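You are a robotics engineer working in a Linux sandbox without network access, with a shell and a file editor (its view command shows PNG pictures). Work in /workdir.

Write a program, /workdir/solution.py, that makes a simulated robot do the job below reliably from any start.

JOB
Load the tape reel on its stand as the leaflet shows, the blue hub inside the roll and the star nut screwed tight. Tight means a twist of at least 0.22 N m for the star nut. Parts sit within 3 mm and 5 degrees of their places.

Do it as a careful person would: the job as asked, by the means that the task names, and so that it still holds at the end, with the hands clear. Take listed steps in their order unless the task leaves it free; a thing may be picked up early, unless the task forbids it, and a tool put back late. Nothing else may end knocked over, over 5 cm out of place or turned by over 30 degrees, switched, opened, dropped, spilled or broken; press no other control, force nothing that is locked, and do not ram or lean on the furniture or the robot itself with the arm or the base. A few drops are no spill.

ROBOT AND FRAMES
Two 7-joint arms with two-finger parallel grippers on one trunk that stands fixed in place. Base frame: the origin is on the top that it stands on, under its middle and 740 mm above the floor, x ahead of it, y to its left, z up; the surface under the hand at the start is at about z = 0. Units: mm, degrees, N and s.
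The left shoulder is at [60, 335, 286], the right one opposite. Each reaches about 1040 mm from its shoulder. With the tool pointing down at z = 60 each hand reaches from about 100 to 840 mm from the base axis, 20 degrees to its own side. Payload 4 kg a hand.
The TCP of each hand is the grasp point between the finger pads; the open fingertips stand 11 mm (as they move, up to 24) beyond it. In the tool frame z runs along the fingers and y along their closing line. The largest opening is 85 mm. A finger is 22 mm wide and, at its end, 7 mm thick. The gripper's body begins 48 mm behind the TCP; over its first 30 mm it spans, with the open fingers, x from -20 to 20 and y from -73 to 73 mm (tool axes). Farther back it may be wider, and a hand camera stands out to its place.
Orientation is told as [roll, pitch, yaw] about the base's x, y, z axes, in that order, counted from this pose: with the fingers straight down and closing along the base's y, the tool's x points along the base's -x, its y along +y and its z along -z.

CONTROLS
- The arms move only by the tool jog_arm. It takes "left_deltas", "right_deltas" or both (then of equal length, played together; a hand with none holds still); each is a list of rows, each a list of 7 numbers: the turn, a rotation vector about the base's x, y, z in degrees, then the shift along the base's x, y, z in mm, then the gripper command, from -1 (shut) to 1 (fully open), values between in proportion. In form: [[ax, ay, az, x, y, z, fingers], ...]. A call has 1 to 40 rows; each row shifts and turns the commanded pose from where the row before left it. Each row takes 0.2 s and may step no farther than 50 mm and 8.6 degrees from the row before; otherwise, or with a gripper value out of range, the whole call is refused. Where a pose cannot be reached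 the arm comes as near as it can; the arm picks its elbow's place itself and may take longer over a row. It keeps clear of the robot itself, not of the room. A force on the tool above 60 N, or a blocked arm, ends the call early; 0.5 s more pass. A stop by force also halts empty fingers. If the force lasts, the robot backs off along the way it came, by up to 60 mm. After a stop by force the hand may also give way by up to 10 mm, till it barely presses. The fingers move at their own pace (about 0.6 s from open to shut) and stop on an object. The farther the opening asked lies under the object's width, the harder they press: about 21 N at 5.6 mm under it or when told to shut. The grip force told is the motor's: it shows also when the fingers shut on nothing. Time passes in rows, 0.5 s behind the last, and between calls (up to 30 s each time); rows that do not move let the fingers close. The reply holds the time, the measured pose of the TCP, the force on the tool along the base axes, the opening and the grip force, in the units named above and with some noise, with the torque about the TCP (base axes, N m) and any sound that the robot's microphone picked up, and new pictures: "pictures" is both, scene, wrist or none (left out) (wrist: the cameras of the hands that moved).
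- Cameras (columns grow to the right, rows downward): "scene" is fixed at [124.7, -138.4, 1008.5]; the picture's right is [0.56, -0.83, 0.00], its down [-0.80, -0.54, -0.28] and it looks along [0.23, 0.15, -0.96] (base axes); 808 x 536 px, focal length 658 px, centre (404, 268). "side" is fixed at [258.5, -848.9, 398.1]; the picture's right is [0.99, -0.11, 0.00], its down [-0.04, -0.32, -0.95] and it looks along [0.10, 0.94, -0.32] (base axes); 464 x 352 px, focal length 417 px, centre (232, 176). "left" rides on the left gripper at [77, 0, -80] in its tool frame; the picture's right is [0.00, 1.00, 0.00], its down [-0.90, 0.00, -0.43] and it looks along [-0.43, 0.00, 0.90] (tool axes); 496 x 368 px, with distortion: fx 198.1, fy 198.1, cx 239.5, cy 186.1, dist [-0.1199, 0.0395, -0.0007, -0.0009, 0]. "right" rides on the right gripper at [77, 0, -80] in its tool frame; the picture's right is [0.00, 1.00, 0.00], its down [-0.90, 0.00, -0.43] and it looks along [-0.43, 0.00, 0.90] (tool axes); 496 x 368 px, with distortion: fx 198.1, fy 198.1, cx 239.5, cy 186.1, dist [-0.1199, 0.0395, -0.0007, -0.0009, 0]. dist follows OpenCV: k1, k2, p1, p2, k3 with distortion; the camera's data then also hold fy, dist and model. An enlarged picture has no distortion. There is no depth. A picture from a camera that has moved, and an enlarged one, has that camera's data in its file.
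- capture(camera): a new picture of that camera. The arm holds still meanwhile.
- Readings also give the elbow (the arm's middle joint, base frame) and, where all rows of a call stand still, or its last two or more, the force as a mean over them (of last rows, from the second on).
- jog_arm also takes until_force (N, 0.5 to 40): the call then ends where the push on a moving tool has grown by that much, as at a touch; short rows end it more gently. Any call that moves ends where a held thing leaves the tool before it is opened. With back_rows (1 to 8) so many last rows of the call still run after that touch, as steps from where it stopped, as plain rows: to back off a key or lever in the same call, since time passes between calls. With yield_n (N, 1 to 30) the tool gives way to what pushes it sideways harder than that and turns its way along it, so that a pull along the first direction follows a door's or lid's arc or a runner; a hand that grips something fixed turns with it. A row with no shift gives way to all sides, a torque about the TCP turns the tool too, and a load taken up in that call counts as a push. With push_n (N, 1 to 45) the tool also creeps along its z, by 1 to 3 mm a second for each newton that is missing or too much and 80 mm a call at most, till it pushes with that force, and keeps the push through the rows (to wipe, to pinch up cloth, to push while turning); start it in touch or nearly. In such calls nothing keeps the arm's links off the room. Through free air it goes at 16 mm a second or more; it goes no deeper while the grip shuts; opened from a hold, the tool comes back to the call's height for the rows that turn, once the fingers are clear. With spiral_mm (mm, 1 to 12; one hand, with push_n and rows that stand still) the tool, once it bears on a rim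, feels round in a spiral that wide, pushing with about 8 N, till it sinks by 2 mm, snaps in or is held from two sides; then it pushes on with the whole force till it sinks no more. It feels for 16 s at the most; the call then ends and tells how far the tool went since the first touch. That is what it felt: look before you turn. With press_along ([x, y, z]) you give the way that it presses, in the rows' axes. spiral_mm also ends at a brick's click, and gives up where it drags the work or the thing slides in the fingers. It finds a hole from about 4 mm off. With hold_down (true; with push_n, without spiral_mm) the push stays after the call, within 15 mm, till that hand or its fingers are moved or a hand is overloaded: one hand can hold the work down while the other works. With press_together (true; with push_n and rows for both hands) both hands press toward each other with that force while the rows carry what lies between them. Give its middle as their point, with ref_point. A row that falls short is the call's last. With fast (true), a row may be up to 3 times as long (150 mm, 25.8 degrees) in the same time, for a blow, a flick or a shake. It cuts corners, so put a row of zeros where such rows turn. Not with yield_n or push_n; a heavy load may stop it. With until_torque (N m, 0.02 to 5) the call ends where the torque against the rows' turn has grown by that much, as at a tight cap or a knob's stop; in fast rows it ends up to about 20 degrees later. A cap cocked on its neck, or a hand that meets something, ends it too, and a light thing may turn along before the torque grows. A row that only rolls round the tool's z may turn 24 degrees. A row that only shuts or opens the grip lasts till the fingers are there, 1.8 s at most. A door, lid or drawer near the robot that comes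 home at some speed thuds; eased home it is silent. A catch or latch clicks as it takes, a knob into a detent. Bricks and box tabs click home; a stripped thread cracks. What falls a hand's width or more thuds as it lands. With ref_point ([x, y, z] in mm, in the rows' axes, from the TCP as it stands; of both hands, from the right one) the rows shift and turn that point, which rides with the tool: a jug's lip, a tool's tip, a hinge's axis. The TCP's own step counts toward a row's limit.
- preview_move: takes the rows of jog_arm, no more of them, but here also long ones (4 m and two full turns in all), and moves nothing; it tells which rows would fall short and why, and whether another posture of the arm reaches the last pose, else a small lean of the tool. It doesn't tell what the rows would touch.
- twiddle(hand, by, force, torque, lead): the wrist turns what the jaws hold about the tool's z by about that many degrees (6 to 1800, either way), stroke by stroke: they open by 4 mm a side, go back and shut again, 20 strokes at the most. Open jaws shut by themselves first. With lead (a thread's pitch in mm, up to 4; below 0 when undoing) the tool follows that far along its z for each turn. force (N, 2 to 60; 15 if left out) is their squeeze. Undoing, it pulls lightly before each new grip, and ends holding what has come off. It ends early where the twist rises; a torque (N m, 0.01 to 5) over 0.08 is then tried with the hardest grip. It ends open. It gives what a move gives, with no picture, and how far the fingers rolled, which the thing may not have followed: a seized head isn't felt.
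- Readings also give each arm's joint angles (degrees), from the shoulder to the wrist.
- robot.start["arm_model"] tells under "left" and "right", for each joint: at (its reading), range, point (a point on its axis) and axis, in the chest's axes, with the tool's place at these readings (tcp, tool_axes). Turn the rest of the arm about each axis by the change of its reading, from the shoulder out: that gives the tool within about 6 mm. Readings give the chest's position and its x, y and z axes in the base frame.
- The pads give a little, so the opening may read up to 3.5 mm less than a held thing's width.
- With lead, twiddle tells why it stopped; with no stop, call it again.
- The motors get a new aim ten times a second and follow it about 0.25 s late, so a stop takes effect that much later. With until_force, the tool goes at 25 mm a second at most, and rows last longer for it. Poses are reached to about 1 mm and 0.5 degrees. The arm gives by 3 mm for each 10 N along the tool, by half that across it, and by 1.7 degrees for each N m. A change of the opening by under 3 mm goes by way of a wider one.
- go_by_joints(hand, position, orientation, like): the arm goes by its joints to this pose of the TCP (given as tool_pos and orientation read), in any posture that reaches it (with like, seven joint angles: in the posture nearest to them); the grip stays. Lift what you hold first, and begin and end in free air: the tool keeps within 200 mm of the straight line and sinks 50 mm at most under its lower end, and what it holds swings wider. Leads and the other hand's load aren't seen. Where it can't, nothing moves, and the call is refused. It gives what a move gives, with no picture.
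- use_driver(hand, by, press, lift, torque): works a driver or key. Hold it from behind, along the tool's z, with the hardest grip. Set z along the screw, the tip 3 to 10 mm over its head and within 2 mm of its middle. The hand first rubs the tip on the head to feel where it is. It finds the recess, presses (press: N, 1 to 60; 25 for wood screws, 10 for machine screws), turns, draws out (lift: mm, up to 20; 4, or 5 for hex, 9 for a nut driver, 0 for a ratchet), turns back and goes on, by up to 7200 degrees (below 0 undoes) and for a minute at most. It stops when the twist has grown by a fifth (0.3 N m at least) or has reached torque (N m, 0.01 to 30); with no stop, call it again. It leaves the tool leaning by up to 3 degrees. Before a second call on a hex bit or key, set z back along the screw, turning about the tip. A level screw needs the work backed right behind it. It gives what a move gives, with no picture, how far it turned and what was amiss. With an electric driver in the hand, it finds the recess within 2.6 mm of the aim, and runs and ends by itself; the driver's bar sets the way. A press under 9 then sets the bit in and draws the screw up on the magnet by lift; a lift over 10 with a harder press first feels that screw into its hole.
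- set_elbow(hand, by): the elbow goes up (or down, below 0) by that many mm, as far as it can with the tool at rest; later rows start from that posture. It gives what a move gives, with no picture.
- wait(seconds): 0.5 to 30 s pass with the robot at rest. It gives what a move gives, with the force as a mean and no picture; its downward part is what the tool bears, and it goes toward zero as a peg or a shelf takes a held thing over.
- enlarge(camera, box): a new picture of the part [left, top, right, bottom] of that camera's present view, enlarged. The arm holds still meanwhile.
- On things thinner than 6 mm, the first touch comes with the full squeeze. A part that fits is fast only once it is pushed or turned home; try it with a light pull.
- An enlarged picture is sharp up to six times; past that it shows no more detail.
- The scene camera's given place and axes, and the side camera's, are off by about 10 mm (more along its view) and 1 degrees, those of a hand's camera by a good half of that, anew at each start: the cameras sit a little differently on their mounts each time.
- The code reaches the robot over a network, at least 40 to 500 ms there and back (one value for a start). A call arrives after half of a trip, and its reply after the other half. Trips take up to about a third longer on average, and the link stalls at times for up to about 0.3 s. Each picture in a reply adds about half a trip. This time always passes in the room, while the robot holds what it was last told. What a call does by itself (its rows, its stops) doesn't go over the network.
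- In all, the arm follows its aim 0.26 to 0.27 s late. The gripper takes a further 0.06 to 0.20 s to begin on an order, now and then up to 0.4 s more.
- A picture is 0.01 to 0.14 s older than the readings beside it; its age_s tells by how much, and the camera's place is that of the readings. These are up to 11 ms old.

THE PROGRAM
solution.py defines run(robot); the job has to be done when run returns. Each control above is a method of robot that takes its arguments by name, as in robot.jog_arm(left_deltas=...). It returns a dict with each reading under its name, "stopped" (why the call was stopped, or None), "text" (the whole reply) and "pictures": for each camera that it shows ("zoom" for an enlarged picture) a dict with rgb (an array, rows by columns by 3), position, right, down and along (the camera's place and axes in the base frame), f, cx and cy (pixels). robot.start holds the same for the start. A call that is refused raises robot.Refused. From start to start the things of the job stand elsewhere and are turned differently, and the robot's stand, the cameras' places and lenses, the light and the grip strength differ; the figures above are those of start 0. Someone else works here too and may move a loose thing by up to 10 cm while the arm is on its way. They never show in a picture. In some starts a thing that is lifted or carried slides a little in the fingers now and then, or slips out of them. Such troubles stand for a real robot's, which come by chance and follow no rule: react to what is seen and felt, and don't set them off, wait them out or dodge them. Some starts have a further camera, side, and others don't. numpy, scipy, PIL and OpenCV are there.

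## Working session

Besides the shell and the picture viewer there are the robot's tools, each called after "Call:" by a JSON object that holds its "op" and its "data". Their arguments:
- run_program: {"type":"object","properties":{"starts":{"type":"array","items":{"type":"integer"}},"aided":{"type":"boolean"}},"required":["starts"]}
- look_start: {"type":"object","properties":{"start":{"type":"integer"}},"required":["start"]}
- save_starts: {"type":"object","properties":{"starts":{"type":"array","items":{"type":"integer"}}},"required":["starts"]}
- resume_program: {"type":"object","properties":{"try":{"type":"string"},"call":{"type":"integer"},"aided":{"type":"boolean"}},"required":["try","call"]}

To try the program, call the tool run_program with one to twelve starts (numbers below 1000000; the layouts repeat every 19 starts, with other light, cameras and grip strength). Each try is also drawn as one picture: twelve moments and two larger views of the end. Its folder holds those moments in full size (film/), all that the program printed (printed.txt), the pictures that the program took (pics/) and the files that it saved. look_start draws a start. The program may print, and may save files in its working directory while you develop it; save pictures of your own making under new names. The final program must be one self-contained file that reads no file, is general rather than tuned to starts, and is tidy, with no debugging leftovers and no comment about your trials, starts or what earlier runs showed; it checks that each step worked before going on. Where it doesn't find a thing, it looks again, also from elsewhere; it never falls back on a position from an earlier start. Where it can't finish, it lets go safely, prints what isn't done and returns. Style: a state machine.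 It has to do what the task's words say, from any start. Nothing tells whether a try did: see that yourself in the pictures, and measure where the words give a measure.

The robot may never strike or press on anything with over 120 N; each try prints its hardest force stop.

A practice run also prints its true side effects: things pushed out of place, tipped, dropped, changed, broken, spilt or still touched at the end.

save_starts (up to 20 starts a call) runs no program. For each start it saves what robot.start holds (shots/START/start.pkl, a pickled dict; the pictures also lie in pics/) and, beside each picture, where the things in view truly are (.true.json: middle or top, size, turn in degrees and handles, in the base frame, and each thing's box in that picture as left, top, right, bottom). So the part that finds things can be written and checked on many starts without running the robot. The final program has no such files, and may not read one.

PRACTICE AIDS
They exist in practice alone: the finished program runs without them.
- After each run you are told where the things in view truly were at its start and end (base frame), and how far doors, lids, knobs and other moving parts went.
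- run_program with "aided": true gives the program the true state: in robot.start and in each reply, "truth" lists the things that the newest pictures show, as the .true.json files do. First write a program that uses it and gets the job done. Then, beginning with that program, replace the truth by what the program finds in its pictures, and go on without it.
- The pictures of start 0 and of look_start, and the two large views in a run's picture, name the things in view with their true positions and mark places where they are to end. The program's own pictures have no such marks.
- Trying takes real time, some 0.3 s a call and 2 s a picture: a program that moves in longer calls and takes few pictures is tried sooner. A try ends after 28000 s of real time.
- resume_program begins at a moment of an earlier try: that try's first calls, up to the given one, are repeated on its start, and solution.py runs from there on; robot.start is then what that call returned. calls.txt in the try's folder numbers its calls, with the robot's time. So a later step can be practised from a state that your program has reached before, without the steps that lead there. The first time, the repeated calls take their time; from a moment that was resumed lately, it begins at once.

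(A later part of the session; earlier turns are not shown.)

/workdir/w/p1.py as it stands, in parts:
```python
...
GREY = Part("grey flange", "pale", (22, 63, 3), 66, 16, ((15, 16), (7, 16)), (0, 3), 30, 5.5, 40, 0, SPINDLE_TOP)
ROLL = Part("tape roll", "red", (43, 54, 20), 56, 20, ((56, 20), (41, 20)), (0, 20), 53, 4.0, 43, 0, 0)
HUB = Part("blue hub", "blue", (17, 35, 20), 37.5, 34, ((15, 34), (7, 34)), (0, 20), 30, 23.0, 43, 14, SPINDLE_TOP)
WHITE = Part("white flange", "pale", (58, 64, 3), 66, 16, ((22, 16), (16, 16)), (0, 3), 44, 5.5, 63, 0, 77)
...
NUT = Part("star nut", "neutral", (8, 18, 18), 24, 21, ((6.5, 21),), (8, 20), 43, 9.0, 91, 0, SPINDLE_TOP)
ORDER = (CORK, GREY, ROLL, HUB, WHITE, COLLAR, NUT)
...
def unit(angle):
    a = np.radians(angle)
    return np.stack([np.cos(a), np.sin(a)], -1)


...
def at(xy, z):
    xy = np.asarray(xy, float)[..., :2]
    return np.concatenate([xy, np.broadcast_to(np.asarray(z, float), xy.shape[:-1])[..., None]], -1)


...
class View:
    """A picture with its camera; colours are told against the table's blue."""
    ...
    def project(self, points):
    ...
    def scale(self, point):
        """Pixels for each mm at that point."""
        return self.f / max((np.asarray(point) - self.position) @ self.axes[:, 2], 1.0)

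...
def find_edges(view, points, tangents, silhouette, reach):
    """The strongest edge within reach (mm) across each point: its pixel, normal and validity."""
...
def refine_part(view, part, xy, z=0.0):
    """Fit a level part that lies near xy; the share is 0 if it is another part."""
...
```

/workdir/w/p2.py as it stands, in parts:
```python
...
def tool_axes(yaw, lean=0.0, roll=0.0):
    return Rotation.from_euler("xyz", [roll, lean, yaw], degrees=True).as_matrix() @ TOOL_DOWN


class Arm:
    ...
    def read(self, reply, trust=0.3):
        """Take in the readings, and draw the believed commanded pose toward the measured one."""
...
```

View /workdir/w/t.png

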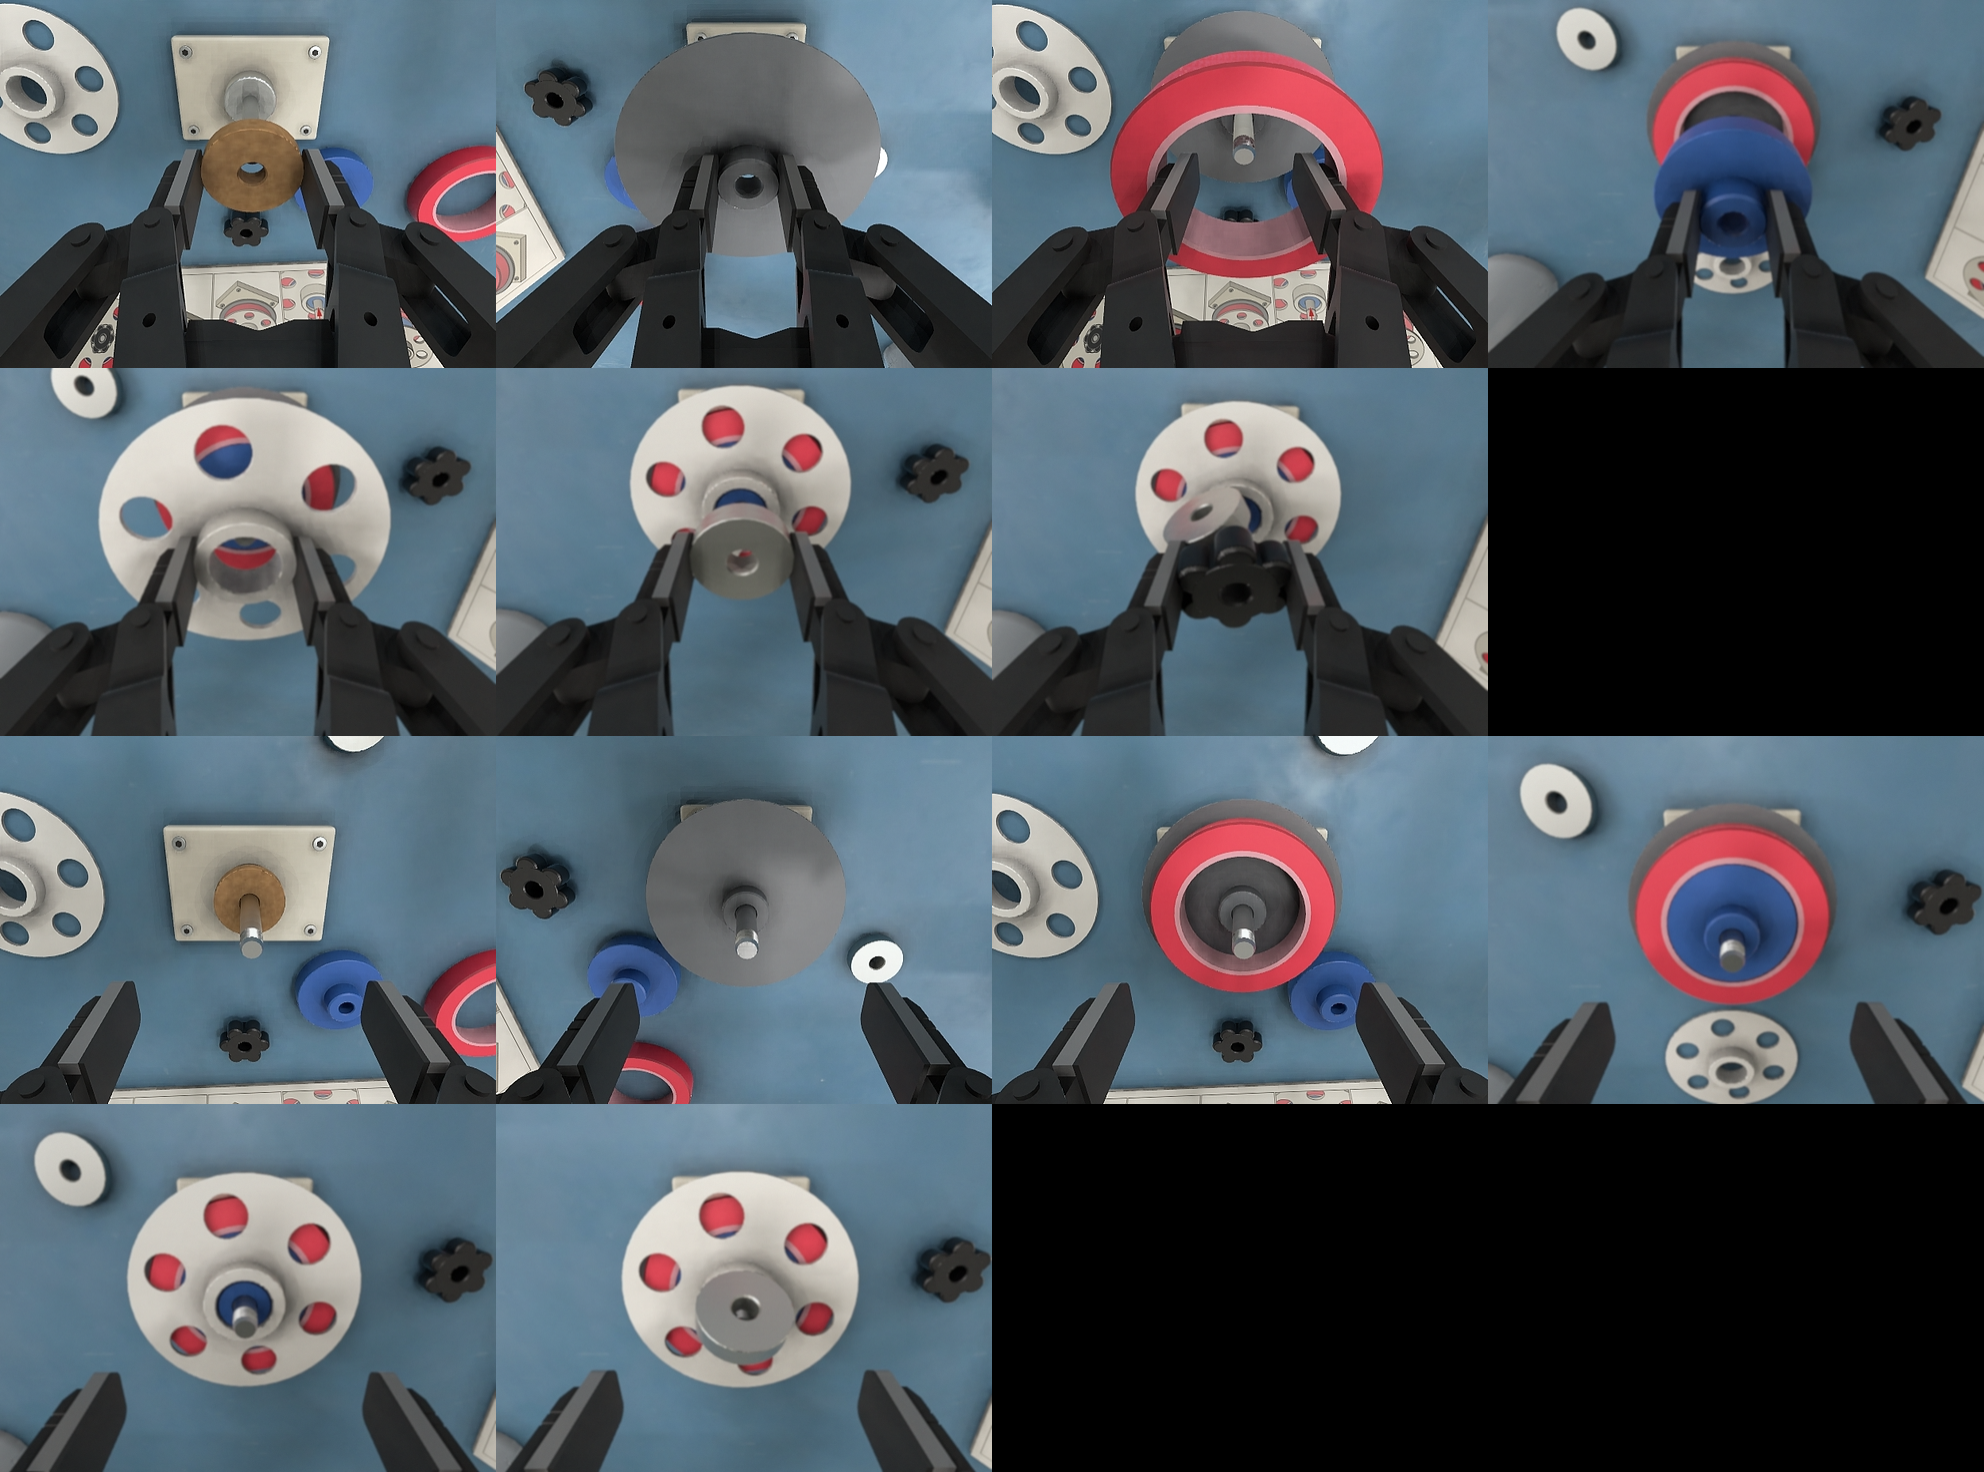

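```bash
cd /workdir; cat > w/j.py <<'EOF'
exec(open('w/p1.py').read()); exec(open('w/p2.py').read())
import pickle,json,sys,time
np.set_printoptions(precision=2,suppress=True,linewidth=220)
PN={p.name:p for p in ORDER}
out,M=pickle.load(open('w/parts.pkl','rb'))
# per circle: fit radius and height given the fitted centre
import collections
R=collections.defaultdict(list)
for q in out:
    p=PN[q['name']]; v=View(q['pic'],q['mount'],True); c=np.array(q['truth']['centre'][:2])
    pose,share=refine_part(v,p,c)
    circles=[((0,0),r,z) for r,z in p.rims]
    if p in (GREY,WHITE): circles.append(((0,0),66,3))
    if p is HUB: circles.append(((0,0),37,20))
    if p is ROLL: circles.append(((0,0),38,20))
    if p is WHITE: circles+= [(45*unit(pose[5]+a),11.5,3) for a in (0,120,240)]
    if p is NUT: circles+= [((0,0),16,21)]
    for k,(cc,r,z) in enumerate(circles):
        a=np.arange(0,360,5.); o=unit(a); P=at(pose[:2]+cc+r*o,z); T=np.c_[-o[:,1],o[:,0],0*a]
        px,n,ok=find_edges(v,P,T,np.zeros(len(a),bool),1.5)
        if np.any(cc):
            u=cc/45; f=lambda x:np.sum((v.project(at(pose[:2]+u*x[1]+x[0]*o,z))-px)*n,1)[ok]/v.scale(P[0]); x0=[r,45]
        else:
            f=lambda x:np.sum((v.project(at(pose[:2]+x[0]*o,x[1]))-px)*n,1)[ok]/v.scale(P[0]); x0=[r,z]
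        s=least_squares(f,x0,loss='cauchy',f_scale=.2)
        R[p.name,r,z].append(np.r_[s.x,np.median(np.abs(s.fun))])
for k,x in R.items(): x=np.array(x); print(k,np.median(x,0),x.std(0))
for i in range(19):
    s=pickle.load(open(f'shots/{i}/start.pkl','rb')); p=s['pictures']['left']; o=s['left_orientation']; A=tool_axes(o[2],o[1],o[0])
    print(i,A.T@(np.array(p['position'])-s['left_tool_pos']),A.T@np.array(p['along']),p['f'],p['cx'],p['cy'],p['rgb'].shape,s['pictures']['scene']['position'],s['pictures']['scene']['f'],[np.round(j['point']) for j in s['arm_model']['left']['joints'][1:2]] if 'joints' in s['arm_model']['left'] else '')
print(s['arm_model']['left'])
EOF
python w/j.py
```

```text
('cork ring', 24, 10) [23.99  9.97  0.03] [0.04 0.02 0.  ]
('cork ring', 6.8, 10) [6.17 9.64 0.02] [0.03 0.06 0.  ]
('tape roll', 56, 20) [55.91 19.13  0.05] [0.02 0.19 0.01]
('tape roll', 41, 20) [41.07 20.33  0.03] [0.04 0.13 0.01]
('tape roll', 38, 20) [37.82 20.31  0.03] [0.06 0.2  0.01]
('blue hub', 15, 34) [14.92 33.62  0.08] [0.09 0.35 0.07]
('blue hub', 7, 34) [ 6.08 34.22  0.03] [0.22 0.46 0.03]
('blue hub', 37, 20) [37.24 20.69  0.08] [0.2  0.4  0.02]
('white flange', 22, 16) [21.93 15.72  0.08] [0.04 0.25 0.02]
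('white flange', 16, 16) [15.03 16.25  0.05] [0.03 0.24 0.02]
('white flange', 66, 3) [66.    3.68  0.05] [0.05 0.3  0.02]
('white flange', 11.5, 3) [11.14 45.98  0.07] [0.07 0.13 0.04]
('thrust collar', 22, 12) [21.94 11.94  0.05] [0.09 0.08 0.02]
('thrust collar', 7, 12) [ 6.15 11.81  0.05] [0.32 0.14 0.11]
('star nut', 6.5, 21) [ 6.35 21.09  0.07] [0.22 0.4  0.08]
('star nut', 16, 21) [16.49 21.89  0.14] [0.12 0.27 0.05]
('grey flange', 15, 16) [14.92 14.5   0.09] [0.14 0.43 0.05]
('grey flange', 7, 16) [ 5.94 15.55  0.05] [0.08 0.09 0.01]
('grey flange', 66, 3) [65.69  3.5   0.07] [0.05 0.11 0.01]
0 [ 76.8   0.5 -80.6] [-0.43 -0.    0.9 ] 198.1 239.5 186.1 (368, 496, 3) [ 124.7 -138.4 1008.5] 658.4 
1 [ 77.5   0.4 -80.5] [-0.43  0.    0.9 ] 198.1 239.5 186.1 (368, 496, 3) [  75.5  252.9 1102.9] 693.0 
2 [ 77.16   0.8  -80.73] [-0.43 -0.    0.9 ] 198.1 239.5 186.1 (368, 496, 3) [ 333.3 -295.9 1069.7] 570.2 
3 [ 77.2   0.6 -80.5] [-0.43  0.    0.9 ] 198.1 239.5 186.1 (368, 496, 3) [  76.7   80.2 1038.5] 727.0 
4 [ 77.9  -0.2 -80.8] [-0.43 -0.    0.9 ] 198.1 239.5 186.1 (368, 496, 3) [ 615.7   26.5 1125.4] 571.2 
5 [ 76.5    0.27 -80.6 ] [-0.43 -0.    0.9 ] 198.1 239.5 186.1 (368, 496, 3) [ 589.1 -241.8 1093.3] 734.7 
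6 [ 76.2    0.57 -80.3 ] [-0.43 -0.    0.9 ] 198.1 239.5 186.1 (368, 496, 3) [ 174.8 -216.4 1050.1] 595.7 
7 [ 77.4   0.4 -80.4] [-0.43  0.    0.9 ] 198.1 239.5 186.1 (368, 496, 3) [  14.8 -117.6 1030. ] 692.5 
8 [ 76.66   0.44 -80.53] [-0.43 -0.    0.9 ] 198.1 239.5 186.1 (368, 496, 3) [ 374.6    3.9 1193.5] 604.4 
9 [ 76.5  -0.6 -80.6] [-0.43 -0.    0.9 ] 198.1 239.5 186.1 (368, 496, 3) [-153.   110.2 1111.9] 736.3 
10 [ 77.6  -0.1 -80.4] [-0.43  0.    0.9 ] 198.1 239.5 186.1 (368, 496, 3) [ 540.5  223.2 1044.1] 689.8 
11 [ 76.5    1.13 -80.4 ] [-0.43 -0.    0.9 ] 198.1 239.5 186.1 (368, 496, 3) [ 100.6  -46.3 1146.5] 675.8 
12 [ 76.1  -0.4 -80.8] [-0.43  0.    0.9 ] 198.1 239.5 186.1 (368, 496, 3) [ 707.9 -337.4 1078.1] 557.6 
13 [ 77.     0.73 -80.4 ] [-0.43 -0.    0.9 ] 198.1 239.5 186.1 (368, 496, 3) [  -2.1  -15.2 1035.4] 628.3 
14 [ 77.4  -0.2 -80.5] [-0.43 -0.    0.9 ] 198.1 239.5 186.1 (368, 496, 3) [ -43.   -48.7 1064.2] 559.2 
15 [ 76.7   1.2 -80.5] [-0.43  0.    0.9 ] 198.1 239.5 186.1 (368, 496, 3) [ 666.6 -352.5 1025.6] 545.1 
16 [ 76.1  -0.2 -80.9] [-0.43 -0.    0.9 ] 198.1 239.5 186.1 (368, 496, 3) [ 788.9 -213.8 1090.1] 529.7 
17 [ 77.   -0.8 -80.5] [-0.43 -0.    0.9 ] 198.1 239.5 186.1 (368, 496, 3) [ 577.5 -247.9 1094.6] 672.8 
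18 [ 77.5  -0.7 -80.5] [-0.43 -0.    0.9 ] 198.1 239.5 186.1 (368, 496, 3) [ 713.4  331.7 1082.9] 588.1 
{'at': [1.16, 0.95, -9.83, 91.64, 0.16, 87.42, 169.0], 'range': [[-175.0, 175.0], [-126.0, 126.0], [-175.0, 175.0], [2.0, 145.0], [-175.0, 175.0], [-117.0, 117.0], [-175.0, 175.0]], 'point': [[60.0, 330.0, -128.3], [60.1, 335.4, 0.0], [63.7, 341.7, 210.4], [66.0, 335.3, 420.8], [269.2, 289.4, 411.4], [373.0, 269.0, 406.6], [373.0, 268.8, 239.2]], 'axis': [[0.0, 0.0, -1.0], [0.0203, 0.9998, 0.0], [0.0166, -0.0003, 0.9999], [0.1907, 0.9817, -0.0028], [0.9806, -0.1906, -0.045], [0.1908, 0.9816, -0.0001], [0.0, -0.0001, -1.0]], 'slides': [False, False, False, False, False, False, False], 'tcp': [373.0, 268.8, 97.1], 'tool_axes': [[-1.0, -0.0001, 0.0], [-0.0001, 1.0, -0.0001], [0.0, -0.0001, -1.0]]}
```

```bash
cd /workdir; cat > w/i.py <<'EOF'
exec(open('w/p1.py').read()); exec(open('w/p2.py').read())
import pickle
np.set_printoptions(precision=2,suppress=True,linewidth=200)
V=pickle.load(open('runs/007_start0/views.pkl','rb'))
for q in V:
    A=tool_axes(q['rpy'][2],q['rpy'][1],q['rpy'][0])
    print(q['tag'],q['side'],[ (A.T@(np.array(q[k]['position'])-q['p']),np.round(A.T@np.array(q[k]['along']),3)) for k in ('wide','zoom')])
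EOF
python w/i.py; head -c 1500 runs/012_start0/calls.txt; ls runs/012_start0 runs/012_start0/pics | head -30
```

```text
low cork brake ring left [(array([ 77.2,   0.9, -80.4]), array([-0.43, -0.  ,  0.9 ])), (array([ 77.2,   0.9, -80.4]), array([-0.43, -0.  ,  0.9 ]))]
hand cork brake ring left [(array([ 76.9,   0.8, -80.4]), array([-0.43, -0.  ,  0.9 ])), (array([ 76.9,   0.9, -80.4]), array([-0.43, -0.  ,  0.9 ]))]
placed cork brake ring left [(array([ 76.9 ,   0.83, -80.6 ]), array([-0.43, -0.  ,  0.9 ])), (array([ 76.9 ,   0.83, -80.6 ]), array([-0.43, -0.  ,  0.9 ]))]
low grey flange left [(array([ 76.1 ,   0.19, -80.2 ]), array([-0.43, -0.  ,  0.9 ])), (array([ 76.1 ,   0.19, -80.1 ]), array([-0.43, -0.  ,  0.9 ]))]
hand grey flange left [(array([ 75.9 ,   0.23, -80.6 ]), array([-0.43, -0.  ,  0.9 ])), (array([ 75.9 ,   0.23, -80.6 ]), array([-0.43, -0.  ,  0.9 ]))]
placed grey flange left [(array([ 76.36,   0.33, -80.23]), array([-0.43, -0.  ,  0.9 ])), (array([ 76.36,   0.33, -80.23]), array([-0.43, -0.  ,  0.9 ]))]
low fresh tape roll left [(array([ 77.  ,   0.51, -80.6 ]), array([-0.43, -0.  ,  0.9 ])), (array([ 77.  ,   0.41, -80.5 ]), array([-0.43, -0.  ,  0.9 ]))]
hand fresh tape roll left [(array([ 76.9 ,   0.81, -80.1 ]), array([-0.43, -0.  ,  0.9 ])), (array([ 76.9 ,   0.81, -80.1 ]), array([-0.43, -0.  ,  0.9 ]))]
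placed fresh tape roll left [(array([ 77.  ,   1.07, -80.3 ]), array([-0.43, -0.  ,  0.9 ])), (array([ 77.  ,   1.07, -80.3 ]), array([-0.43, -0.  ,  0.9 ]))]
low blue core hub right [(array([ 77.56,  -0.38, -80.13]), array([-0.43,  0.  ,  0.9 ])), (array([ 77.46,  -0.38, -80.13]), array([-0.43,  0.  ,  0.9 ]))]
hand blue core hub right [(array([ 77.66,  -0.41, -80.24]), array([-0.43,  0.  ,  0.9 ])), (array([ 77.66,  -0.51, -80.23]), array([-0.43,  0.  ,  0.9 ]))]
placed blue core hub right [(array([ 77.56,  -0.57, -79.84]), array([-0.43,  0.  ,  0.9 ])), (array([ 77.56,  -0.57, -79.84]), array([-0.43,  0.  ,  0.9 ]))]
low white flange right [(array([ 77.46,  -0.07, -80.64]), array([-0.43,  0.  ,  0.9 ])), (array([ 77.46,  -0.07, -80.54]), array([-0.43,  0.  ,  0.9 ]))]
hand white flange right [(array([ 77.56,  -0.28, -80.54]), array([-0.43,  0.  ,  0.9 ])), (array([ 77.56,  -0.28, -80.54]), array([-0.43,  0.  ,  0.9 ]))]
placed white flange right [(array([ 77.66,  -0.08, -80.04]), array([-0.43,  0.  ,  0.9 ])), (array([ 77.66,  -0.08, -80.04]), array([-0.43,  0.  ,  0.9 ]))]
low thrust collar right [(array([ 77.86,   0.12, -80.64]), array([-0.43,  0.  ,  0.9 ])), (array([ 77.86,   0.12, -80.64]), array([-0.43,  0.  ,  0.9 ]))]
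hand thrust collar right [(array([ 77.36,  -0.08, -80.54]), array([-0.43,  0.  ,  0.9 ])), (array([ 77.36,  -0.08, -80.54]), array([-0.43,  0.  ,  0.9 ]))]
placed thrust collar right [(array([ 77.66,  -0.38, -80.44]), array([-0.43,  0.  ,  0.9 ])), (array([ 77.66,  -0.38, -80.44]), array([-0.43,  0.  ,  0.9 ]))]
low star nut right [(array([ 77.57,  -0.04, -80.14]), array([-0.43,  0.  ,  0.9 ])), (array([ 77.47,  -0.04, -80.04]), array([-0.43,  0.  ,  0.9 ]))]
hand star nut right [(array([ 77.67,  -0.51, -80.47]), array([-0.43,  0.  ,  0.9 ])), (array([ 77.47,  -0.61, -80.47]), array([-0.43,  0.  ,  0.9 ]))]
1 6.4 s jog_arm
2 14.3 s go_by_joints
3 15.3 s jog_arm
4 23.4 s go_by_joints
5 23.4 s capture
6 23.6 s capture
7 23.7 s capture
8 27.8 s jog_arm
9 29.4 s jog_arm
10 29.5 s enlarge
11 33.4 s jog_arm
12 33.5 s enlarge
13 37.3 s jog_arm
14 37.4 s enlarge
15 41.2 s jog_arm
16 41.3 s enlarge
17 45.4 s jog_arm
18 45.5 s enlarge
19 49.5 s jog_arm
20 49.6 s enlarge
21 53.7 s jog_arm
22 57.9 s jog_arm
23 58.6 s jog_arm
24 58.7 s enlarge
25 59.9 s wait
26 63.3 s jog_arm
27 64.3 s jog_arm
28 64.4 s enlarge
29 65.5 s wait
30 66.5 s jog_arm
31 72.1 s jog_arm
32 74.9 s jog_arm
33 75.7 s jog_arm
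34 75.8 s enlarge
35 76.9 s wait
36 80.3 s jog_arm
37 81.3 s jog_arm
38 81.4 s enlarge
39 82.5 s wait
40 83.5 s jog_arm
41 88.7 s jog_arm
42 90.9 s jog_arm
43 93.8 s go_by_joints
44 96.8 s jog_arm
45 98.5 s jog_arm
46 98.5 s enlarge
47 102.4 s jog_arm
48 102.5 s enlarge
49 106.3 s jog_arm
50 106.4 s enlarge
51 110.2 s jog_arm
52 110.3 s enlarge
53 114.3 s jog_arm
54 114.4 s enlarge
55 118.4 s jog_arm
56 118.5 s enlarge
57 122.5 s jog_arm
58 125.0 s jog_arm
59 125.8 s jog_arm
60 125.8 s enlarge
61 127.0 s wait
62 130.4 s jog_arm
63 131.2 s jog_arm
64 131.3 s enlarge
65 132.4 s wait
66 133.2 s jog_arm
67 137.8 s jog_arm
68 140.2 s jog_arm
69 141.0 s jog_arm
70 141.1 s enlarge
71 142.3 s wait
72 145.7 s jog_arm
73 146.7 s jog_arm
74 146.8 s enlarge
75 147.9 s wait
76 148.9 s jog_arm
77 152.5 s jog_arm
78 155.3 s jog_arm
79 156.1 s jog_arm
80 156.2 s enlarge
81 157.3 s wait
82 160.7 s jog_arm
83 161.5 sruns/012_start0:
calls.txt
data.pkl
film
film.png
pics
printed.txt
solution.py

runs/012_start0/pics:
000_left.json
000_left.png
000_right.json
000_right.png
000_scene.json
000_scene.png
000_side.json
000_side.png
008_scene.json
008_scene.png
009_left.json
009_left.png
010_right.json
010_right.png
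014_zoom.json
014_zoom.png
016_zoom.json
016_zoom.png
019_zoom.json
019_zoom.png
```

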